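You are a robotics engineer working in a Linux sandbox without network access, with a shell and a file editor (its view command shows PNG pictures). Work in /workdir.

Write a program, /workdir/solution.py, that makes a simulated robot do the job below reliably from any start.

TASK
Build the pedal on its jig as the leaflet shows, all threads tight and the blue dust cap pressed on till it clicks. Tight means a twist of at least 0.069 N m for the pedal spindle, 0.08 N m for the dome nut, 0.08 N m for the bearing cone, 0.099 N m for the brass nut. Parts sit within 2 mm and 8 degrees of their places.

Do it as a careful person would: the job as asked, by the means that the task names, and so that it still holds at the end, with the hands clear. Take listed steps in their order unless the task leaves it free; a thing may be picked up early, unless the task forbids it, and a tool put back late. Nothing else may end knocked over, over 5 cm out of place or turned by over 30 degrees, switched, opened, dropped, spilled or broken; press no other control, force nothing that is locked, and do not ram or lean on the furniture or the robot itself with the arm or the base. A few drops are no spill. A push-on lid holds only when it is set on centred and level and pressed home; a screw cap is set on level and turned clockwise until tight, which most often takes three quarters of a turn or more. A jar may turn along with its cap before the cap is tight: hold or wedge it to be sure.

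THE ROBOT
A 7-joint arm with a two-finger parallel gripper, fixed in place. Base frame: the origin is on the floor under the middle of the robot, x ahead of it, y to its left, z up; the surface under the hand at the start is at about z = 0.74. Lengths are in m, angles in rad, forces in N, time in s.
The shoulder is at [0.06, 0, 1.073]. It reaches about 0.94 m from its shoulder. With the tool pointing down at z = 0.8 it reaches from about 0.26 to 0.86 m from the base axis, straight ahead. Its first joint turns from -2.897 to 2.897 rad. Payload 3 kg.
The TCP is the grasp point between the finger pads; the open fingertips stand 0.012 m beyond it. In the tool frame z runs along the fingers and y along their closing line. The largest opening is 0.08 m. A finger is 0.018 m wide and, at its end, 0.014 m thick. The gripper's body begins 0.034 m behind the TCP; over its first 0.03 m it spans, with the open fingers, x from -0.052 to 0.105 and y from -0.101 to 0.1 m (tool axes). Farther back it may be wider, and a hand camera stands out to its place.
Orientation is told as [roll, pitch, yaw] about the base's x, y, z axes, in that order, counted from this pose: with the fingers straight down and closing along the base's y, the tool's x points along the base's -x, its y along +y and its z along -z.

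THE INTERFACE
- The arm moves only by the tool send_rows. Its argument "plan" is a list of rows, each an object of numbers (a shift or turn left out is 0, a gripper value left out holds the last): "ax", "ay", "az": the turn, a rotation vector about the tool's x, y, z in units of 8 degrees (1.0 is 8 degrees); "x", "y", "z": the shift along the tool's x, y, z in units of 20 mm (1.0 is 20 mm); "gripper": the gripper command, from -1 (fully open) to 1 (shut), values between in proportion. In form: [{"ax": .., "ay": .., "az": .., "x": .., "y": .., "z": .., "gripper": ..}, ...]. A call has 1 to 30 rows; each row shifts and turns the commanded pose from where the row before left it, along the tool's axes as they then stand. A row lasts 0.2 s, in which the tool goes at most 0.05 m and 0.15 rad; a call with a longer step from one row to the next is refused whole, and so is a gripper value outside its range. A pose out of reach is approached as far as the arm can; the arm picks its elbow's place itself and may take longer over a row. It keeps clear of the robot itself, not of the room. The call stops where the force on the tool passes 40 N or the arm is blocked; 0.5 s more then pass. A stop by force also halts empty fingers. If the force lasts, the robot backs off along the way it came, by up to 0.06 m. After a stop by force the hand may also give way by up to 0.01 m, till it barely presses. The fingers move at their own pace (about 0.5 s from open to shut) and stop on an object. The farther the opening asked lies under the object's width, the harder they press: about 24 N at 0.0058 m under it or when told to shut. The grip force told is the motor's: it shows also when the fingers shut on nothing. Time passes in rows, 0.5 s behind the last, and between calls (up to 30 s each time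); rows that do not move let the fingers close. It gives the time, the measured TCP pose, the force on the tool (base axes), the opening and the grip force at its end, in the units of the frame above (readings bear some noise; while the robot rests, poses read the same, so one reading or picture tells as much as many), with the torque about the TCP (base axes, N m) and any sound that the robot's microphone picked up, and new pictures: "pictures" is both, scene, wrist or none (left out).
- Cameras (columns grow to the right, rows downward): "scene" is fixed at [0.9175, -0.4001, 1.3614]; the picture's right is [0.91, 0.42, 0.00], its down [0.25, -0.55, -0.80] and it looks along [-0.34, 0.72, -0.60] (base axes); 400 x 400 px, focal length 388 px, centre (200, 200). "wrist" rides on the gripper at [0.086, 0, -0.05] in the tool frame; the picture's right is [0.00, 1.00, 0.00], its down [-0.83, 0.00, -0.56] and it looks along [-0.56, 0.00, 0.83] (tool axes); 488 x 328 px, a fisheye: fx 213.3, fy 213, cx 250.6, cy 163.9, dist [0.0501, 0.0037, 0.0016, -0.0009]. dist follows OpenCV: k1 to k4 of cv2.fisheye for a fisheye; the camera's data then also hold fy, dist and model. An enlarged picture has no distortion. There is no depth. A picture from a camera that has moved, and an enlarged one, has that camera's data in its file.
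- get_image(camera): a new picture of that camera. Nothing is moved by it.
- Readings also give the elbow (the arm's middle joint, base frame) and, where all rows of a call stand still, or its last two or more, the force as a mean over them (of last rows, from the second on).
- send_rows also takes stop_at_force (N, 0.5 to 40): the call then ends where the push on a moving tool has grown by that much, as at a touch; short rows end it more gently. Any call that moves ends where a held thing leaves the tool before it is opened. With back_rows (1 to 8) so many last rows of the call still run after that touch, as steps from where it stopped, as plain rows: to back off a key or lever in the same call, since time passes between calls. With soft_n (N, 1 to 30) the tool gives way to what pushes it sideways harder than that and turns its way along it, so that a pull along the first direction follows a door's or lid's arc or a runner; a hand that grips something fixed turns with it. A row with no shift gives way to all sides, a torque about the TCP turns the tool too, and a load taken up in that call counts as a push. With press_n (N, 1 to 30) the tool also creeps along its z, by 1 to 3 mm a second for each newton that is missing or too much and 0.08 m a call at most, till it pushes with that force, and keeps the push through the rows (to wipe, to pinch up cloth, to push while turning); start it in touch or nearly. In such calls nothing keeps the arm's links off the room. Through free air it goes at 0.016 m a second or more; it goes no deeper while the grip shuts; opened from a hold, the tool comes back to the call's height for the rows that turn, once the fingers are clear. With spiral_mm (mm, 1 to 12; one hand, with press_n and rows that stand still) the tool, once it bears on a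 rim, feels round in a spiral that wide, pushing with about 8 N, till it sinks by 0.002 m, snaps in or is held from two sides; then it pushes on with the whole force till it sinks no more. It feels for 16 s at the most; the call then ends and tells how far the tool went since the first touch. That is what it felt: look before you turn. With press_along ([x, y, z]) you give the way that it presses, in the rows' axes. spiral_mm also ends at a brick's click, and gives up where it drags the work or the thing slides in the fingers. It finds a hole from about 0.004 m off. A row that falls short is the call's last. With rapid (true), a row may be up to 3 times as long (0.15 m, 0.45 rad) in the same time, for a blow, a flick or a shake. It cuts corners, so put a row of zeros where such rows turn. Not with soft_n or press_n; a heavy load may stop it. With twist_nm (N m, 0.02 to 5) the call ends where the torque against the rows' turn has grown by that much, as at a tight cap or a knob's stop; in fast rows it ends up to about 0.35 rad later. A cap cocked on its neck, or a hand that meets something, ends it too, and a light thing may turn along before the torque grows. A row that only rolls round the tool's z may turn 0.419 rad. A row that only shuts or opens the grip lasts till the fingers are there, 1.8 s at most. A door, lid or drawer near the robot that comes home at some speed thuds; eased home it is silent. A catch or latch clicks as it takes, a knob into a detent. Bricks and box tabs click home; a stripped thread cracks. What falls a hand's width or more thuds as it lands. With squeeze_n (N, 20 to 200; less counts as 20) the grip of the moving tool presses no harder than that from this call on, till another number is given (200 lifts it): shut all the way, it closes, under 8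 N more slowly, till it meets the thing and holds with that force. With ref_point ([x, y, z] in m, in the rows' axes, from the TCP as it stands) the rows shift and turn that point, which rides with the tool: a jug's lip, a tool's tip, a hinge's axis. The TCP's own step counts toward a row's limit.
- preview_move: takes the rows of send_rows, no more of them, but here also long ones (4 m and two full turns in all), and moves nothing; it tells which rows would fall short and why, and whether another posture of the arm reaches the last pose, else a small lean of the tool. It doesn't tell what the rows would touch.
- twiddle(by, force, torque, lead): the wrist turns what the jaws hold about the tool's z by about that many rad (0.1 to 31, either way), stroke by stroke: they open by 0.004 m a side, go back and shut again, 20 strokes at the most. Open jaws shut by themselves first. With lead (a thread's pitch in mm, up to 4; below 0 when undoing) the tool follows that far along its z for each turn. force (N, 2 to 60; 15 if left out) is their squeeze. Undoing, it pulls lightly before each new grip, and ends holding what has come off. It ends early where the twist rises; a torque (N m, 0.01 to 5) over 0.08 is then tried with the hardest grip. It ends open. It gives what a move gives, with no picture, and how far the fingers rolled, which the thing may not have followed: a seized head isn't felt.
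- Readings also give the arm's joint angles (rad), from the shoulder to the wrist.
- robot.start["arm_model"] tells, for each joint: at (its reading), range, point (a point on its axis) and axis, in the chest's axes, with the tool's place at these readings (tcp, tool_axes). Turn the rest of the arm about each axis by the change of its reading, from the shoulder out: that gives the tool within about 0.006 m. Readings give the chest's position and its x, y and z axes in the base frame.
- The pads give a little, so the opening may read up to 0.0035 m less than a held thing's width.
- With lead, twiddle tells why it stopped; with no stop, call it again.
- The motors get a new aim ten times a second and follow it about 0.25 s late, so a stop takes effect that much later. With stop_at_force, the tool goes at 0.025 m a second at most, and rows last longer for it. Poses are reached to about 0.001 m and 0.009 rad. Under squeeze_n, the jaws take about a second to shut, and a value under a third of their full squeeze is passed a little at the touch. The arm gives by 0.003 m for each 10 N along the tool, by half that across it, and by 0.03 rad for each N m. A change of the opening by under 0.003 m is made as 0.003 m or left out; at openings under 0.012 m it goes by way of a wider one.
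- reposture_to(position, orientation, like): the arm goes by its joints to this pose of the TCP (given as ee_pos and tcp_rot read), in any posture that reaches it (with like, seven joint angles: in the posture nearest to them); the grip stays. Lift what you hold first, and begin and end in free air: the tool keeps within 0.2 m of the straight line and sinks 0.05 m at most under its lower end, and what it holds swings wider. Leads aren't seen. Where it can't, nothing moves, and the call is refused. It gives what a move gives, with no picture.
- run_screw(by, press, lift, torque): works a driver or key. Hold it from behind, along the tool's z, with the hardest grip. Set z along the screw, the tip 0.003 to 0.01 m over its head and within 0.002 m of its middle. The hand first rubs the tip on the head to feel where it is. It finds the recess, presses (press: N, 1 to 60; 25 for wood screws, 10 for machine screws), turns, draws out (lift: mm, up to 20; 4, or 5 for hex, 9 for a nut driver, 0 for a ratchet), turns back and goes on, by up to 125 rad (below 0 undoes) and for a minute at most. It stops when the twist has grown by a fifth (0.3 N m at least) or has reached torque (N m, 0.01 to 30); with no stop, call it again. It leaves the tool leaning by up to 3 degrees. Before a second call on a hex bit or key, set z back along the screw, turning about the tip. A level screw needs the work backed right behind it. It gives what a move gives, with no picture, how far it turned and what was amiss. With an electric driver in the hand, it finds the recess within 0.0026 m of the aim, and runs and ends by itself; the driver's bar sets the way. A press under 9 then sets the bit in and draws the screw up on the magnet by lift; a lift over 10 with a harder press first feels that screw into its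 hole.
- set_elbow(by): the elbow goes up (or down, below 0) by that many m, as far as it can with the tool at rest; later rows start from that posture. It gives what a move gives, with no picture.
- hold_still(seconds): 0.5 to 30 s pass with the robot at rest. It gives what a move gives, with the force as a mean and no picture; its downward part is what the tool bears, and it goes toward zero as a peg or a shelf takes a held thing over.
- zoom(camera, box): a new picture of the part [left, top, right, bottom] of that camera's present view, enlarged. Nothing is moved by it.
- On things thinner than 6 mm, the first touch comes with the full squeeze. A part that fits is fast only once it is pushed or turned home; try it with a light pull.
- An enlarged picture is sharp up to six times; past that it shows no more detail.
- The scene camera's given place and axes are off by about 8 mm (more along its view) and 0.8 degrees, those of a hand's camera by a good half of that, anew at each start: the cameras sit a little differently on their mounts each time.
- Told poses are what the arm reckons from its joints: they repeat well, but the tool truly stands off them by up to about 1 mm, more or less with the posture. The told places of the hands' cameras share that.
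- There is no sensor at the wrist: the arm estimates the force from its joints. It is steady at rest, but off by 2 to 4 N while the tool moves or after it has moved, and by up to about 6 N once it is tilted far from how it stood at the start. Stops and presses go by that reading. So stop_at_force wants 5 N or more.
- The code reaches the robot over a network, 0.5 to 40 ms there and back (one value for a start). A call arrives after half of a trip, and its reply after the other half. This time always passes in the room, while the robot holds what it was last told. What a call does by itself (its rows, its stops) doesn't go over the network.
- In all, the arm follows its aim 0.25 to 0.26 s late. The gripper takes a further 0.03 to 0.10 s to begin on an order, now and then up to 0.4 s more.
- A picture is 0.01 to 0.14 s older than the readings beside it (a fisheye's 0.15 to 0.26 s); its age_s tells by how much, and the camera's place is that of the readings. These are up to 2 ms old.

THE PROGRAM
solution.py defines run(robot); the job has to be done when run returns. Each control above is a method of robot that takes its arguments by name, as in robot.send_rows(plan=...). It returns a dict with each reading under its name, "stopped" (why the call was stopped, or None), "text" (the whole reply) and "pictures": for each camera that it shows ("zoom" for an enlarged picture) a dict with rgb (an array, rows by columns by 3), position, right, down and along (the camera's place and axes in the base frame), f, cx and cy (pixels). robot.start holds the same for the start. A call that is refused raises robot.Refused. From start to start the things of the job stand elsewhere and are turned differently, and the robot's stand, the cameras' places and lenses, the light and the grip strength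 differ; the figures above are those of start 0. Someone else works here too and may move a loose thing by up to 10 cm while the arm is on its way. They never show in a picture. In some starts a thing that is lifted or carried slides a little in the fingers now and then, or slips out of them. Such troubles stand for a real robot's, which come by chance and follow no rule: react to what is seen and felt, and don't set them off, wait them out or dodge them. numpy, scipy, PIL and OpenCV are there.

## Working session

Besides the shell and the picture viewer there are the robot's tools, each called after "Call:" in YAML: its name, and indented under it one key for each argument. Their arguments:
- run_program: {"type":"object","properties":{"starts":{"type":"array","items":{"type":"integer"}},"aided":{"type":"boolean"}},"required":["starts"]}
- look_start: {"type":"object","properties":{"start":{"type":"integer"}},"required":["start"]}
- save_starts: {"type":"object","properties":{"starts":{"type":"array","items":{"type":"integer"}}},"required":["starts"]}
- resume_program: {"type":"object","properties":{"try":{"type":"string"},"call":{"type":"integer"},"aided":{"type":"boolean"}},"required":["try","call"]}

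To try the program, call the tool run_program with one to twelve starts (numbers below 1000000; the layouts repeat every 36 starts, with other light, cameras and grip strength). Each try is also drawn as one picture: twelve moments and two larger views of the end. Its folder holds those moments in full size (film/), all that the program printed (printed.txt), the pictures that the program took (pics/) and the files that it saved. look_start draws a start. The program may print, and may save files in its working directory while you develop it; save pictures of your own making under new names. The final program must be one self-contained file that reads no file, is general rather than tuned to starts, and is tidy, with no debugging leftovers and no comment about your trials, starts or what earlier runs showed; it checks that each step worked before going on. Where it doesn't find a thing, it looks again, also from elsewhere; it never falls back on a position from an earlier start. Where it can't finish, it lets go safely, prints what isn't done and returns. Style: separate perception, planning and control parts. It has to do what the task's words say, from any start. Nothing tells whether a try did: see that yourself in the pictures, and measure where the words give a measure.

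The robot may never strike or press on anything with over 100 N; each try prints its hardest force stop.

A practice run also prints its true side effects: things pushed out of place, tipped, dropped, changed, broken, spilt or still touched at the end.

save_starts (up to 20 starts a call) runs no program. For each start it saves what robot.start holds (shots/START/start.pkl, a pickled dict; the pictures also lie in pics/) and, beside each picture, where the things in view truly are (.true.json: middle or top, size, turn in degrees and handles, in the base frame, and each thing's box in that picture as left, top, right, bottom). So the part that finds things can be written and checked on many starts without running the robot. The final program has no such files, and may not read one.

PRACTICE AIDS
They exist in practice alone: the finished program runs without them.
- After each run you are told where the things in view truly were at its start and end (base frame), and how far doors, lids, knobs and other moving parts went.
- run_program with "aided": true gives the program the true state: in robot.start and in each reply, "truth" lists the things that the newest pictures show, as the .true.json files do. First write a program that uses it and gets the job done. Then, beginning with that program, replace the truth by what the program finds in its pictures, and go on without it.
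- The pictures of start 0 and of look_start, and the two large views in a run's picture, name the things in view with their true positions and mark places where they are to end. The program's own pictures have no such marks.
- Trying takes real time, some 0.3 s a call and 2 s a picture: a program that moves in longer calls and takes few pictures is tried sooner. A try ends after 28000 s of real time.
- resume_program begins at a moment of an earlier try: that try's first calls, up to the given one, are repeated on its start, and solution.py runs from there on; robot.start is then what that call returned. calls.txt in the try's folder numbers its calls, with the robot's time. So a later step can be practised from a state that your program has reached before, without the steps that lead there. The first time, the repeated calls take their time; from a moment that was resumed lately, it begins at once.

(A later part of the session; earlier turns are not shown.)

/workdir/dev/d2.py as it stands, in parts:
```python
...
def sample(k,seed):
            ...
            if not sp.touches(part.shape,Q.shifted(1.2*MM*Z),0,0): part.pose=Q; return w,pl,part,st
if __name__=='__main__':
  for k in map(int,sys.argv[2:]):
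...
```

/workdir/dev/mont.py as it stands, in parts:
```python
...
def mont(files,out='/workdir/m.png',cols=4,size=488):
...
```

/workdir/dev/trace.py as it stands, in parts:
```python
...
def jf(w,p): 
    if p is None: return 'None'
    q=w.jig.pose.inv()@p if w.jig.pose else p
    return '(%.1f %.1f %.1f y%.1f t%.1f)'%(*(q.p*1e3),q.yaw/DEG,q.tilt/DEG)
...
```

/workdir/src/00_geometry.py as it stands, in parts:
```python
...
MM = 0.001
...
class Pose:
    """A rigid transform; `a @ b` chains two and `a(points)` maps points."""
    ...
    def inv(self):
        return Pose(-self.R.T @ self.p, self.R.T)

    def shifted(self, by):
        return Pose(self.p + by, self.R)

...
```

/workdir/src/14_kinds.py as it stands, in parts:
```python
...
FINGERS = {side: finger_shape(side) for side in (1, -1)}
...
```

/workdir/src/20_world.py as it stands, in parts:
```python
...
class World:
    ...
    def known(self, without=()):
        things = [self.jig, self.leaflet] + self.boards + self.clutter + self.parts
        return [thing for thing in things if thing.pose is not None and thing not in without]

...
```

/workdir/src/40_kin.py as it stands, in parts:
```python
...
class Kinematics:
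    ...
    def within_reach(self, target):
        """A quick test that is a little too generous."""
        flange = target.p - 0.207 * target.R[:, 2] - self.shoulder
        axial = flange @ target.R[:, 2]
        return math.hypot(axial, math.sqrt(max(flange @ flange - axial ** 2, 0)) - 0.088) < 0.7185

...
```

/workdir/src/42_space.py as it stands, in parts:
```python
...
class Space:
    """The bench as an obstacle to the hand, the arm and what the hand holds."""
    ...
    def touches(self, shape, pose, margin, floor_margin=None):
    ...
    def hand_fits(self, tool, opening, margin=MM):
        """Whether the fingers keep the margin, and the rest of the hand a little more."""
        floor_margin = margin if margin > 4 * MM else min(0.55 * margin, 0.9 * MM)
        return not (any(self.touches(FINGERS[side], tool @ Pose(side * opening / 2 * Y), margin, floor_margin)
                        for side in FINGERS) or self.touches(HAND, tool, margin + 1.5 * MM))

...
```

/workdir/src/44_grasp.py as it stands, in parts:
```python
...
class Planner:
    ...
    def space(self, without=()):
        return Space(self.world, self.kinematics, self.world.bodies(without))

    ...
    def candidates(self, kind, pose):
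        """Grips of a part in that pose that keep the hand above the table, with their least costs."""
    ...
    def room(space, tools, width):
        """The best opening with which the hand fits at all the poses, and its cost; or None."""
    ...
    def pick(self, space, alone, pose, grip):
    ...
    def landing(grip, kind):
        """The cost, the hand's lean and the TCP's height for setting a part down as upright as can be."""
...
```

```bash
cd /workdir/dev; tail -2 /tmp/a.txt; cat > d3.py <<'E'
from d2 import *
import collections
def why(pl,sp,alone,pose,g,part):
    tool=pose@g.hold.inv(); K=pl.kinematics
    if pl.landing(g,part.kind)[0]>=50: return 'landing'
    if not K.within_reach(tool): return 'reach'
    o=g.width+3.6*MM
    if not alone.hand_fits(tool,g.width+1.4*MM,.4*MM): return 'self'
    if any(sp.touches(FINGERS[s],tool@Pose(s*o/2*Y),.8*MM,.44*MM) for s in FINGERS): return 'finger'
    if not sp.hand_fits(tool,o,.8*MM): return 'hand'
    if not pl.room(sp,[tool.shifted(h*MM*Z) for h in (0,7,15,30,50,80,120)],g.width): return 'above'
    return 'ok' if pl.pick(sp,alone,pose,g) else 'arm'
def draw(w,part,txt=''):
    im=np.full((400,400,3),255,np.uint8); J=w.jig.pose.inv(); c=J(part.centre)
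    for th in w.known([part])+[part]:
        for cs in sorted(th.shape.corners,key=lambda q:th.pose(q)[:,2].max()):
            P=J(th.pose(cs)); h=P[:,2].max(); uv=np.int32((P-c)[:,:2]*[1500,-1500]+200)
            g=int(max(0,235-h*2200)); cv2.fillConvexPoly(im,cv2.convexHull(uv),(255,0,0) if th is part else (g,g,max(g,90)))
    cv2.putText(im,txt,(5,390),0,.5,(0,128,0),1); return im
if __name__=='__main__':
  ims=[]
  for a in sys.argv[1:]:
    k,seed=map(int,a.split(':')); w,pl,part,st=sample(k,seed); sp=pl.space([part]); alone=Space(w,pl.kinematics,[(part.shape,part.pose)])
    print(a,part.name,jf(w,part.pose),dict(collections.Counter(why(pl,sp,alone,p,g,part) for c,p,g in pl.candidates(part.kind,part.pose))))
    ims.append(draw(w,part,a))
  from mont import mont; mont(ims,cols=5,size=300)
E
OMP_NUM_THREADS=1 python3 d3.py 7:0 7:3 7:8 7:19 8:1 0:2 0:3 0:14 1:10 2:1 13:5 14:0 14:5 15:2 9:9
```

```text
4 barrel 3/30 1:(-76,0) 16:(-34,-12) 24:(-100,-4) 13s
7 reflector 20/30 0:(131,52) 3:(148,-7) 4:(99,12) 5:(119,51) 6:(102,2) 8:(77,-10) 9:(55,-12) 11:(89,-8) 12:(92,7) 14:(122,24) 15:(138,24) 16:(134,6) 17:(133,32) 18:(104,-9) 19:(176,3) 20:(106,-11) 21:(98,31) 22:(133,12) 23:(68,-12) 29:(136,7) 13s
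7:0 reflector (104.1 43.2 11.9 y-20.8 t90.0) {'reach': 484, 'self': 1590, 'finger': 80, 'landing': 138, 'hand': 51, 'arm': 1}
7:3 reflector (142.9 -36.0 11.9 y138.1 t90.0) {'reach': 1005, 'self': 1112, 'landing': 138, 'finger': 65, 'hand': 24}
7:8 reflector (75.2 -39.4 1.9 y81.1 t90.0) {'reach': 4, 'self': 116}
7:19 reflector (205.2 8.0 11.9 y56.9 t90.0) {'self': 1651, 'finger': 122, 'reach': 419, 'landing': 138, 'hand': 14}
8:1 reflector (165.8 -12.3 11.9 y56.9 t90.0) {'reach': 685, 'self': 1397, 'finger': 124, 'landing': 138}
0:2 spindle (-286.3 18.3 25.3 y-5.7 t95.1) {'self': 1550, 'finger': 556}
0:3 spindle (-91.4 -32.6 25.2 y136.9 t95.2) {'self': 810, 'reach': 1002, 'finger': 272, 'hand': 22}
0:14 spindle (-121.5 -22.1 25.3 y136.2 t95.2) {'self': 1482, 'finger': 471, 'hand': 62, 'reach': 91}
1:10 seal (-199.2 -69.5 10.0 y72.4 t0.0) {'self': 6960, 'finger': 240, 'landing': 120}
2:1 cage (-177.3 -64.8 10.0 y-67.8 t0.0) {'self': 6240, 'landing': 744, 'finger': 216}
13:5 cone (135.6 -48.7 20.7 y113.7 t106.8) {'self': 125, 'finger': 257, 'landing': 164, 'reach': 7}
14:0 washer (88.0 -40.4 10.0 y-38.6 t0.0) {'self': 5733, 'landing': 624, 'finger': 215, 'hand': 56, 'reach': 116}
14:5 washer (93.9 -26.2 10.0 y-32.8 t0.0) {'self': 5797, 'landing': 624, 'hand': 38, 'finger': 121, 'reach': 164}
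15:2 brass nut (252.9 -80.2 16.5 y81.1 t90.0) {'self': 240, 'finger': 344, 'landing': 192, 'reach': 64}
9:9 cup plate (-176.8 -111.4 10.0 y10.3 t0.0) {'self': 894, 'finger': 18}
```

View /workdir/m.png

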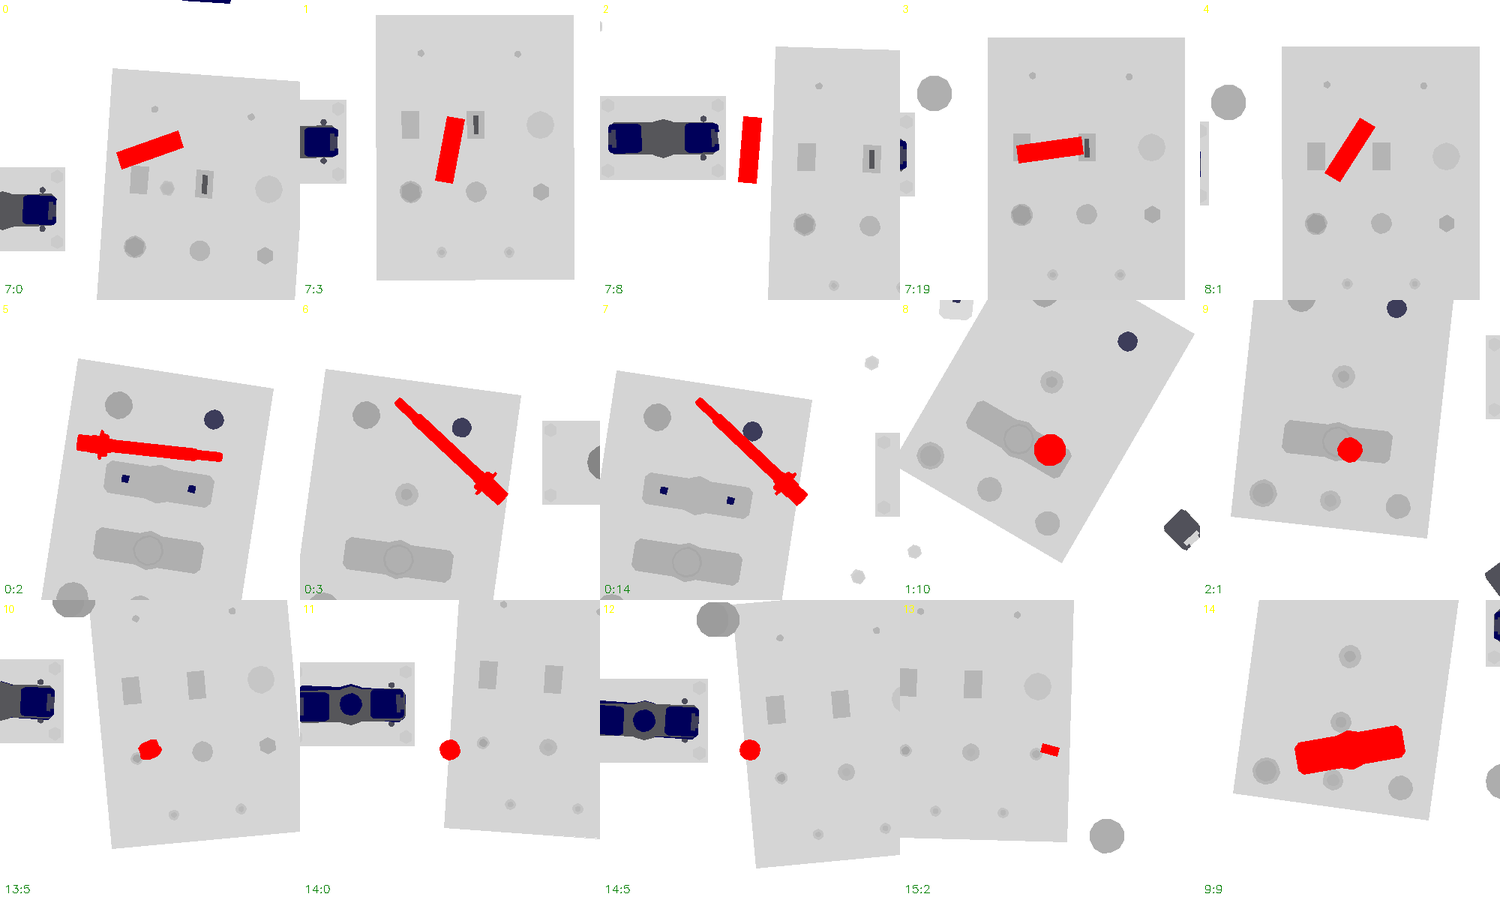

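```bash
cd /workdir; for s in 252 253 254 264 255 262 271 259 268 267; do echo "=== $s"; awk '/INDUCED/{on=1; k=step} /== STEP/{step=$5; if(on&&step!=k) on=0} on' runs/040_start$s/log.txt | grep -v "NONE\|twiddle\|align\|survey\|seat #\|== STEP\|slipped\|conf #\|took\|line #\|send_rows" | awk '/INDUCED/{n=0} n++<12' | awk '{ if ($3=="look" && p=="look") next; p=$3; print}' | cut -c10-105; done 2>&1 | head -190
```

```text
=== 252
INDUCED DROP (-85.0 27.5 202.6 y16.7 t179.9)
 look #11 spindle s0.76 FREE (-118.7 55.7 23.5 y-6.3 t94.8) moved 0.7 0.8s
 plan transfer spindle c19.8 w11 pad[0 8] pick f172 l0 o17 > f160 l0 z15 o21 6.1s
 hold #16 s0.74 d [-0.35  0.02 -0.56] [ 0.  -0.  -0.2] o9.8
 release (-401.2 41.4 14.7 y-109.2 t94.6)
 look #17 spindle s0.59 flat (-400.8 41.9 15.3 y-109.7 t95.1) moved 0.2 0.6s
 plan transfer spindle c18.9 w11 pad[0 8] pick f160 l0 o21 > f160 l0 z15 o21 0.3s
 look #18 spindle s0.59 FREE (-401.7 42.0 14.6 y-110.0 t96.5) moved 2.6 0.5s
INDUCED DROP (-107.9 -33.6 192.3 y-3.5 t179.7)
 look #81 cup plate s0.75 FREE (-180.9 -25.7 12.4 y-15.0 t179.8) moved 1.3 0.7s
TROUBLE there is no way to take the cup plate o80.1 F0.0
 look #90 cup plate s0.83 flat (-180.6 -25.8 10.0 y165.2 t0.1) moved 0.1 0.6s
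=== 253
INDUCED DROP (0.0 1.0 168.9 y55.1 t179.8)
 look #12 spindle s0.78 flat (30.9 -113.3 15.2 y-155.8 t95.1) moved 1.3 0.5s
 plan transfer spindle c19.6 w11 pad[0 8] pick f-159 l-5 o21 > f-132 l-5 z15 o21 4.8s
 hold #15 s0.87 d [-0.22  0.02 -0.37] [ 0.  -0.5 -0.1] o10.1
 release (-277.1 -133.4 15.1 y-42.5 t94.6)
 look #16 spindle s0.81 flat (-276.3 -132.9 15.2 y-42.6 t95.2) moved 1.1 0.5s
 plan transfer spindle c19.1 w11 pad[0 8] pick f-132 l0 o21 > f-132 l0 z15 o21 1.2s
 look #17 spindle s0.79 flat (-276.3 -132.7 15.3 y-42.6 t95.2) moved 0.2 0.5s
 plan fitting spindle c15.9 w11 pad[-5  8] pick f-132 l-50 o21 > f168 l45 z41 o21 6.6s
 hold #19 s0.79 d [0.29 0.01 0.48] [-0.1 -0.4  0.1] o10.3
 lower short 3.2 [-2.7, -0.9, 7.2] [ 0.34  0.77  0.02  1.48  0.79  1.24 -2.21]
INDUCED DROP (44.5 -0.0 218.4 y0.8 t179.8)
 look #76 reflector s0.72 FREE (17.0 -8.2 10.7 y-27.5 t91.3) moved 2.7 0.3s
=== 254
INDUCED DROP (-103.8 16.3 203.8 y8.5 t179.9)
 look #30 spindle s0.70 flat (-157.5 9.8 25.4 y-6.6 t95.3) moved 1.0 0.5s
 plan transfer spindle c20.4 w11 pad[0 8] pick f-7 l0 o21 > f-137 l0 z15 o21 7.6s
 hold #33 s0.84 d [-0.1   0.01 -0.04] [-0.   0.2 -0.3] o10.3
 release (26.8 -136.8 15.7 y-47.4 t94.6)
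 look #34 spindle s0.84 flat (35.9 -147.0 15.1 y-146.6 t95.0) moved 8.5 0.5s
 plan transfer spindle c19.5 w11 pad[0 8] pick f37 l0 o21 > f42 l0 z15 o21 2.3s
 look #36 spindle s0.69 flat (36.4 -146.6 15.1 y-141.3 t95.0) moved 0.4 0.4s
 plan fitting spindle c17.4 w11 pad[-5  8] pick f-142 l-35 o21 > f168 l60 z41 o21 6.4s
 hold #38 s0.84 d [ 0.   -0.    0.01] [-0.  -1.1  0.1] o10.1
INDUCED DROP (-43.5 -1.7 250.5 y-88.6 t179.9)
 look #86 reflector s0.73 FREE (-40.5 -90.3 1.0 y-8.1 t90.4) moved 2.0 0.2s
 plan transfer reflector c22.3 w16 pad[5 9] pick f115 l-1 o26 > f126 l-5 z2 o26 2.3s
 hold #90 s0.96 d [-1.37  0.    0.31] [-0.4  0.5 -0.8] o15.2
 release (43.0 -115.9 2.6 y126.9 t85.1)
 look #91 reflector s0.75 flat (44.8 -115.6 1.5 y138.1 t89.5) moved 1.2 0.3s
 plan transfer reflector c22.3 w16 pad[5 9] pick f124 l-1 o26 > f126 l-5 z2 o26 2.2s
 look #92 reflector s0.72 FREE (80.0 -159.2 -3.1 y-108.5 t87.7) moved 5.0 0.3s
 plan fitting reflector c19.3 w16 pad[ 6 10] pick f124 l14 o26 > f-179 l-75 z128 o26 1.7s
 INDUCED DROP (162.2 -79.0 237.9 y-147.2 t179.8)
 TROUBLE the cone does not get tight o21.4 F0.1
 TROUBLE the cone does not get tight o21.4 F0.0
 TROUBLE the cone does not get tight o21.4 F0.1
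 TROUBLE the cone does not get tight o21.4 F0.2
 TROUBLE the cone does not get tight o21.4 F0.0
 TROUBLE the cone does not get tight o21.4 F0.2
 TROUBLE the cone does not get tight o21.4 F0.1
 END real 5106 cpu 314 rss 331
=== 264
INDUCED DROP (-87.0 15.7 202.8 y16.3 t179.7)
 look #22 spindle s0.71 flat (-136.1 23.3 10.0 y45.0 t0.2) moved 1.8 0.6s
 plan fitting spindle c0.4 w11 pad[0 4] pick f120 l0 o21 > f-125 l0 z41 o21 0.3s
 hold #24 s0.64 d [0.06 0.07 0.07] [ 0.1 -0.2  0. ] o10.6
 lower short 2.7 [-1.5, -0.4, 0.7] [ 0.18  0.47  0.18  1.94 -0.12  0.74 -2.9 ]
 release (-0.1 0.7 41.0 y-145.0 t0.3)
INDUCED DROP (-115.3 38.1 243.3 y-75.3 t179.7)
 look #51 barrel s0.83 flat (-131.0 56.8 18.4 y-151.3 t89.9) moved 2.2 0.3s
 plan transfer barrel c7.1 w17 pad[-4  9] pick f-159 l-45 o23 > f94 l45 z0 o27 10.3s
 look #57 barrel s0.62 flat (-99.0 128.1 8.6 y-90.8 t90.0) moved 0.8 0.3s
 plan transfer barrel c7.1 w17 pad[-4  9] pick f-175 l-45 o23 > f94 l45 z0 o27 0.3s
 hold #60 s0.74 d [-0.02 -0.05  0.02] [ 0.7 -1.5 -0.7] o16.6
 release (-319.3 120.0 0.5 y-175.7 t0.2)
 look #61 barrel s0.75 flat (-319.9 119.6 0.1 y-175.8 t0.2) moved 0.8 0.3s
 plan fitting barrel c0.9 w17 pad[0 4] pick f135 l0 o27 > f29 l0 z70 o27 0.9s
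INDUCED DROP (1.0 -0.3 192.3 y-0.0 t179.7)
 look #100 cup plate s0.91 flat (-110.8 -41.2 15.8 y-7.5 t179.7) moved 1.1 0.5s
 plan transfer cup plate c38.3 w34 pad[ 0 10] pick f172 l0 o40 > f83 l0 z6 o44 1.4s
 hold #103 s0.86 d [ 0.09 -0.01  0.1 ] [-0.1 -0.  -0.2] o33.1
 release (40.2 -139.8 5.8 y-96.3 t179.7)
 look #104 cup plate s0.90 flat (39.9 -140.0 5.8 y-96.3 t179.8) moved 0.4 0.5s
 plan transfer cup plate c36.4 w34 pad[5 9] pick f83 l0 o44 > f113 l0 z6 o44 1.1s
 look #105 cup plate s0.90 flat (39.9 -140.0 5.8 y-96.3 t179.8) moved 0.0 0.6s
 plan transfer cup plate c36.4 w34 pad[5 9] pick f83 l0 o44 > f113 l0 z6 o44 1.3s
 hold #108 s0.83 d [-0.13 -0.01 -0.07] [ 0.1 -0.5  0. ] o33.1
=== 255
INDUCED DROP (-247.3 -130.2 255.7 y149.9 t130.0)
 look #23 seal s0.80 FREE (-243.9 -126.8 21.8 y54.2 t43.0) moved 10.0 0.5s
 plan fitting seal c4.2 w28 pad[-5  8] pick f-164 l-5 o38 > f-149 l-60 z56 o34 5.1s
 hold #26 s0.84 d [ 0.21 -0.    0.2 ] [-0.   0.1 -0. ] o27.5
 release (0.3 -0.4 55.7 y-60.0 t0.2)
INDUCED DROP (45.2 -0.4 224.3 y-0.9 t179.6)
INDUCED DROP (0.8 0.2 191.0 y0.0 t179.8)
 look #69 cup plate s0.71 FREE (-0.0 -0.6 142.2 y3.6 t6.9) moved 0.5 0.3s
 plan fitting cup plate c1.4 w34 pad[0 4] pick f3 l-7 o44 > f-180 l0 z137 o44 0.9s
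 hold #72 s0.79 d [-0.17 -0.01 -0.  ] [-0.4 -0.2  0.1] o33.0
 release (0.7 0.2 137.8 y179.9 t0.3)
=== 262
INDUCED DROP (-74.6 8.3 245.5 y-19.3 t179.8)
 look #48 barrel s0.80 FREE (-132.5 15.7 10.8 y44.9 t0.3) moved 1.1 0.4s
 plan fitting barrel c0.8 w17 pad[0 4] pick f135 l0 o27 > f-180 l0 z70 o27 1.8s
 hold #51 s0.91 d [-0.13 -0.07 -0.42] [-0.9  0.2 -0. ] o16.6
 release (0.2 0.2 69.8 y-89.9 t0.4)
INDUCED DROP (101.3 0.3 248.9 y-88.7 t179.8)
 look #77 reflector s0.71 FREE (127.5 1.4 29.6 y8.5 t107.8) moved 6.8 0.3s
 plan transfer reflector c23.8 w16 pad[4 8] pick f178 l11 o24 > f-8 l-5 z2 o26 8.6s
 hold #83 s0.90 d [-1.71 -0.01  0.29] [0.1 0.1 0.6] o15.2
 hold #84 s0.92 d [0.04 0.04 0.01] [ 0.5  1.  -0.1] o15.2
 release (-30.1 -146.6 2.0 y109.2 t85.0)
 look #85 reflector s0.85 flat (-30.7 -147.0 2.1 y-69.1 t90.6) moved 0.6 0.3s
 plan transfer reflector c22.3 w16 pad[5 9] pick f110 l-1 o26 > f141 l-5 z2 o26 2.6s
INDUCED DROP (95.0 -29.9 198.6 y-67.5 t179.7)
 look #133 washer s0.75 flat (124.2 -39.7 10.0 y44.9 t0.1) moved 0.7 0.2s
TROUBLE there is no way to take the washer o79.5 F0.0
  look #141 washer s0.76 flat (124.2 -39.7 10.0 y44.9 t0.0) moved 0.0 0.2s
=== 271
INDUCED DROP (-44.5 -0.7 239.9 y-88.5 t180.0)
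 look #59 reflector s0.83 flat (-94.9 62.6 1.7 y140.0 t89.8) moved 0.3 0.5s
 plan transfer reflector c24.4 w16 pad[ 0 11] pick f-58 l5 o26 > f53 l5 z2 o26 4.4s
 hold #62 s0.89 d [-8.12 -0.07  4.91] [-0.4 -1.4  0.1] o14.8
 hold #63 s0.92 d [ 4.09  0.13 -3.55] [ 0.3  1.3 -0. ] o14.8
 hold #64 s0.95 d [-0.    0.05  0.02] [ 0.1  0.  -0. ] o14.8
 release (-57.7 -90.5 2.2 y43.7 t89.7)
 look #65 reflector s0.67 flat (-55.9 -92.7 1.8 y-44.6 t90.0) moved 2.6 0.2s
 plan transfer reflector c22.5 w16 pad[-5  9] pick f82 l0 o26 > f53 l-5 z2 o26 2.4s
 look #66 reflector s0.77 FREE (-55.6 -91.5 0.0 y-177.2 t90.7) moved 2.5 0.2s
INDUCED DROP (-0.7 -0.5 192.8 y-0.1 t179.8)
 look #78 cup plate s0.72 flat (-79.0 -79.7 -0.0 y-151.4 t0.2) moved 3.3 0.6s
 plan fitting cup plate c5.7 w34 pad[ 0 10] pick f28 l0 o42 > f-180 l0 z137 o44 0.3s
 hold #82 s0.79 d [-0.13  0.08  0.1 ] [-0.1 -0.3  0. ] o33.1
 release (0.2 0.0 137.6 y-180.0 t0.2)
INDUCED DROP (76.1 -36.0 207.7 y-21.6 t179.9)
TROUBLE the cone does not get tight o21.3 F0.0
TROUBLE the cone does not get tight o21.3 F0.1
TROUBLE the cone does not get tight o21.3 F0.1
TROUBLE the cone does not get tight o21.3 F0.0
TROUBLE the cone does not get tight o21.3 F0.2
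 TROUBLE the cone does not get tight o21.3 F0.0
 TROUBLE the cone does not get tight o21.3 F0.2
 END real 4516 cpu 251 rss 304
=== 259
INDUCED DROP (39.4 -120.2 144.5 y-50.5 t179.8)
 look #99 cup plate s0.94 flat (-12.7 -112.6 5.8 y105.6 t179.9) moved 1.1 0.6s
 plan transfer cup plate c27.0 w28 pad[-5 10] pick f-74 l-50 o36 > f130 l60 z45 o38 2.0s
 hold #102 s0.82 d [0.13 0.01 0.24] [-0.3 -0.   0.2] o27.4
 release (1.4 -161.2 45.7 y-49.7 t70.1)
 look #103 cup plate s0.88 flat (23.5 -186.6 -0.0 y-49.4 t0.1) moved 2.1 0.6s
 plan fitting cup plate c5.5 w34 pad[ 0 10] pick f-49 l0 o42 > f-180 l0 z137 o44 0.3s
 hold #106 s0.77 d [-0.41 -0.07 -0.26] [-0.  -0.1  0.1] o32.6
 release (-0.3 -0.2 138.3 y179.9 t0.2)
 INDUCED DROP (137.1 -44.5 197.8 y74.8 t179.8)
  look #146 washer s0.84 flat (183.4 -58.9 21.6 y0.8 t0.0) moved 0.2 0.5s
  plan fitting washer c1.3 w18 pad[0 4] pick f-89 l0 o28 > f-149 l0 z154 o28 1.2s
  hold #148 s0.90 d [-0.07 -0.04 -0.17] [ 0.   0.1 -0. ] o17.0
  lower short 7.2 [0.9, -1.7, 3.0] [ 0.56  0.22 -0.09  2.26  0.03  0.67 -0.08]
  hold #150 s0.89 d [ 0.02 -0.02 -0.01] [0. 0. 0.] o17.0
  lower short 6.8 [2.3, -2.5, 1.8] [ 0.56  0.22 -0.09  2.26  0.03  0.67 -0.08]
  hold #152 s0.89 d [ 0.01  0.   -0.03] [-0. -0.  0.] o17.0
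  lower short 1.3 [2.1, -1.3, 1.8] [ 0.55  0.23 -0.08  2.26  0.03  0.65 -0.08]
  release (-0.7 -0.2 156.3 y-59.7 t0.2)
=== 268
INDUCED DROP (-23.1 -56.8 267.7 y-93.2 t179.7)
 look #35 rod plate s0.77 FREE (-107.9 -83.5 16.7 y-59.3 t87.0) moved 0.3 0.9s
 plan transfer rod plate c9.8 w66 pad[-5  8] pick f-149 l-37 o72 > f2 l45 z2 o76 4.3s
 hold #40 s0.75 d [0.11 0.02 0.25] [-0.1 -3.6  0.2] o65.5
 hold #41 s0.77 d [-0.01  0.02  0.06] [-0.  -0.1  0. ] o65.5
 release (-302.1 140.0 1.2 y92.4 t1.5)
 look #42 rod plate s0.81 flat (-302.2 140.1 -0.1 y92.5 t0.1) moved 0.0 0.7s
 plan fitting rod plate c0.6 w66 pad[0 8] pick f-177 l0 o76 > f90 l0 z60 o76 0.3s
INDUCED DROP (-138.3 -100.1 144.2 y-5.4 t178.5)
 look #83 cup plate s0.79 FREE (-187.1 -103.5 12.1 y31.3 t179.8) moved 1.2 0.5s
TROUBLE there is no way to take the cup plate o79.7 F0.0
 look #92 cup plate s0.83 flat (-187.5 -103.3 9.9 y-148.7 t0.1) moved 0.0 0.6s
=== 267
INDUCED DROP (-240.0 -156.8 256.1 y164.7 t130.2)
 look #23 seal s0.88 flat (-244.4 -154.0 23.8 y6.8 t0.1) moved 0.3 0.3s
 plan fitting seal c11.3 w28 pad[-5  9] pick f-14 l-50 o38 > f-120 l-50 z57 o34 9.9s
REFUSED reposture_to it found no way there; nothing moved
 hold #25 s0.87 d [ 0.13 -0.02 -0.07] [-0. -0. -0.] o27.4
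 release (0.1 0.2 57.4 y-30.1 t0.1)
INDUCED DROP (42.9 -1.1 230.0 y-90.0 t179.7)
 look #58 reflector s0.90 flat (28.4 5.4 11.7 y150.9 t89.5) moved 0.8 0.5s
TROUBLE there is no way to take the reflector o79.9 F0.0
 look #66 reflector s0.90 flat (28.4 5.3 11.7 y149.7 t89.5) moved 0.0 0.3s
```

```bash
cd /workdir; grep -h "line #" runs/03[89]*/log.txt runs/040*/log.txt | sed 's/.*line #[0-9]* //' | awk '{n=$1; if($2!~/^s[0-9]/){n=$1"_"$2; s=$3} else s=$2; sub("s","",s); print n,s}' | sort -k1,1 -k2,2n | awk '{a[$1]=a[$1]" "$2; c[$1]++} END{for(k in a){m=split(a[k],v," "); printf "%s n=%d low:",k,m; for(i=1;i<=12;i++) printf " %s",v[i]; print " p25",v[int(m/4)],"med",v[int(m/2)]}}'; grep -n "SURE\b.*=\|LIKELY.*=" src/*.py | head -3; grep -n "def hidden_from" -A16 src/30_view.py; grep -n "def likeness" -A16 src/*.py
```

```text
spindle n=153 low: 0.06 0.06 0.08 0.09 0.09 0.09 0.10 0.10 0.10 0.12 0.55 0.58 p25 0.70 med 0.76
barrel n=57 low: 0.14 0.15 0.16 0.17 0.19 0.21 0.22 0.22 0.22 0.24 0.25 0.26 p25 0.75 med 0.81
cap n=49 low: 0.08 0.08 0.08 0.08 0.64 0.65 0.67 0.73 0.73 0.75 0.76 0.76 p25 0.76 med 0.79
washer n=25 low: 0.30 0.39 0.39 0.39 0.72 0.73 0.74 0.74 0.77 0.78 0.79 0.79 p25 0.73 med 0.79
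reflector n=72 low: 0.14 0.17 0.19 0.20 0.21 0.22 0.23 0.23 0.23 0.24 0.25 0.33 p25 0.53 med 0.60
block n=92 low: 0.05 0.06 0.06 0.06 0.06 0.06 0.06 0.07 0.07 0.07 0.07 0.08 p25 0.11 med 0.74
brass_nut n=91 low: 0.21 0.21 0.76 0.77 0.77 0.78 0.78 0.78 0.78 0.79 0.80 0.80 p25 0.81 med 0.86
rod_plate n=36 low: 0.13 0.13 0.66 0.70 0.71 0.73 0.74 0.75 0.76 0.77 0.77 0.77 p25 0.76 med 0.82
dome_nut n=220 low: 0.18 0.18 0.18 0.18 0.18 0.19 0.19 0.20 0.21 0.22 0.33 0.38 p25 0.74 med 0.77
cone n=96 low: 0.46 0.50 0.59 0.71 0.75 0.77 0.77 0.78 0.80 0.80 0.80 0.81 p25 0.84 med 0.88
seal n=40 low: 0.19 0.19 0.19 0.20 0.71 0.75 0.75 0.76 0.78 0.79 0.80 0.80 p25 0.79 med 0.85
cage n=73 low: 0.00 0.00 0.14 0.26 0.26 0.27 0.28 0.28 0.29 0.33 0.36 0.36 p25 0.41 med 0.70
cup_plate n=37 low: 0.22 0.24 0.24 0.25 0.26 0.26 0.29 0.29 0.36 0.36 0.64 0.64 p25 0.36 med 0.71
src/34_search.py:3:FAINT, LIKELY, SURE, CLEAR = 0.18, 0.3, 0.42, 0.52
src/64_scout.py:149:            if score > LIKELY and (count <= 30 or alone > 0.7 * LIKELY):
120:def hidden_from(eye, points, bodies):
121-    """Which of the points the (shape, pose) pairs hide from an eye."""
122-    hidden, rays = np.zeros(len(points), bool), unit(points - eye)
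123-    for shape, pose in bodies:
124-        to_centre = pose(shape.centre) - eye
125-        near = ~hidden & (to_centre @ to_centre - (rays @ to_centre) ** 2 < (shape.radius + MM) ** 2)
126-        if near.any():
127-            back = pose.inv()
128-            hidden[near] = shape.hides(back(points[near]), back(eye))
129-    return hidden
130-
131-
132-def sample(image, pixels):
133-    pixels = (pixels - 0.5).astype(np.float32)
134-    return cv2.remap(image, pixels[..., 0], pixels[..., 1], cv2.INTER_LINEAR, borderMode=cv2.BORDER_REPLICATE)
135-
136-
src/34_search.py:80:def likeness(kind, pose, views, others=()):
src/34_search.py-81-    """How well the views bear out that the thing has this pose, from 0 (not at all) to about 1."""
src/34_search.py-82-    support, count = edge_support(kind.shape, pose, views, others)
src/34_search.py-83-    core = pose(kind.shape.core)
src/34_search.py-84-    colours = np.concatenate([view.colour_at(core[~view.hidden(core, others)]) for view in views] + [[]])
src/34_search.py-85-    share = np.sum(colours == kind.colour) / (np.sum(colours != UNSEEN) + 5)
src/34_search.py-86-    usual = 0.05 if kind.colour in (METAL, BOARD) else 0.35
src/34_search.py-87-    in_view = max([np.mean(view.colour_at(core) != UNSEEN) for view in views] + [0])
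src/34_search.py-88-    return support * count / (count + 25) * (0.55 + 0.55 * min(1, share / usual)) * min(1, in_view / 0.6), count
src/34_search.py-89-
src/34_search.py-90-
src/34_search.py-91-def crops(views, kind, pose, margin=0.012):
src/34_search.py-92-    parts = [view.crop(pose(kind.shape.hull), margin) for view in views]
src/34_search.py-93-    return [part for part in parts if part is not None]
src/34_search.py-94-
src/34_search.py-95-
src/34_search.py-96-def search_step(kind):
```

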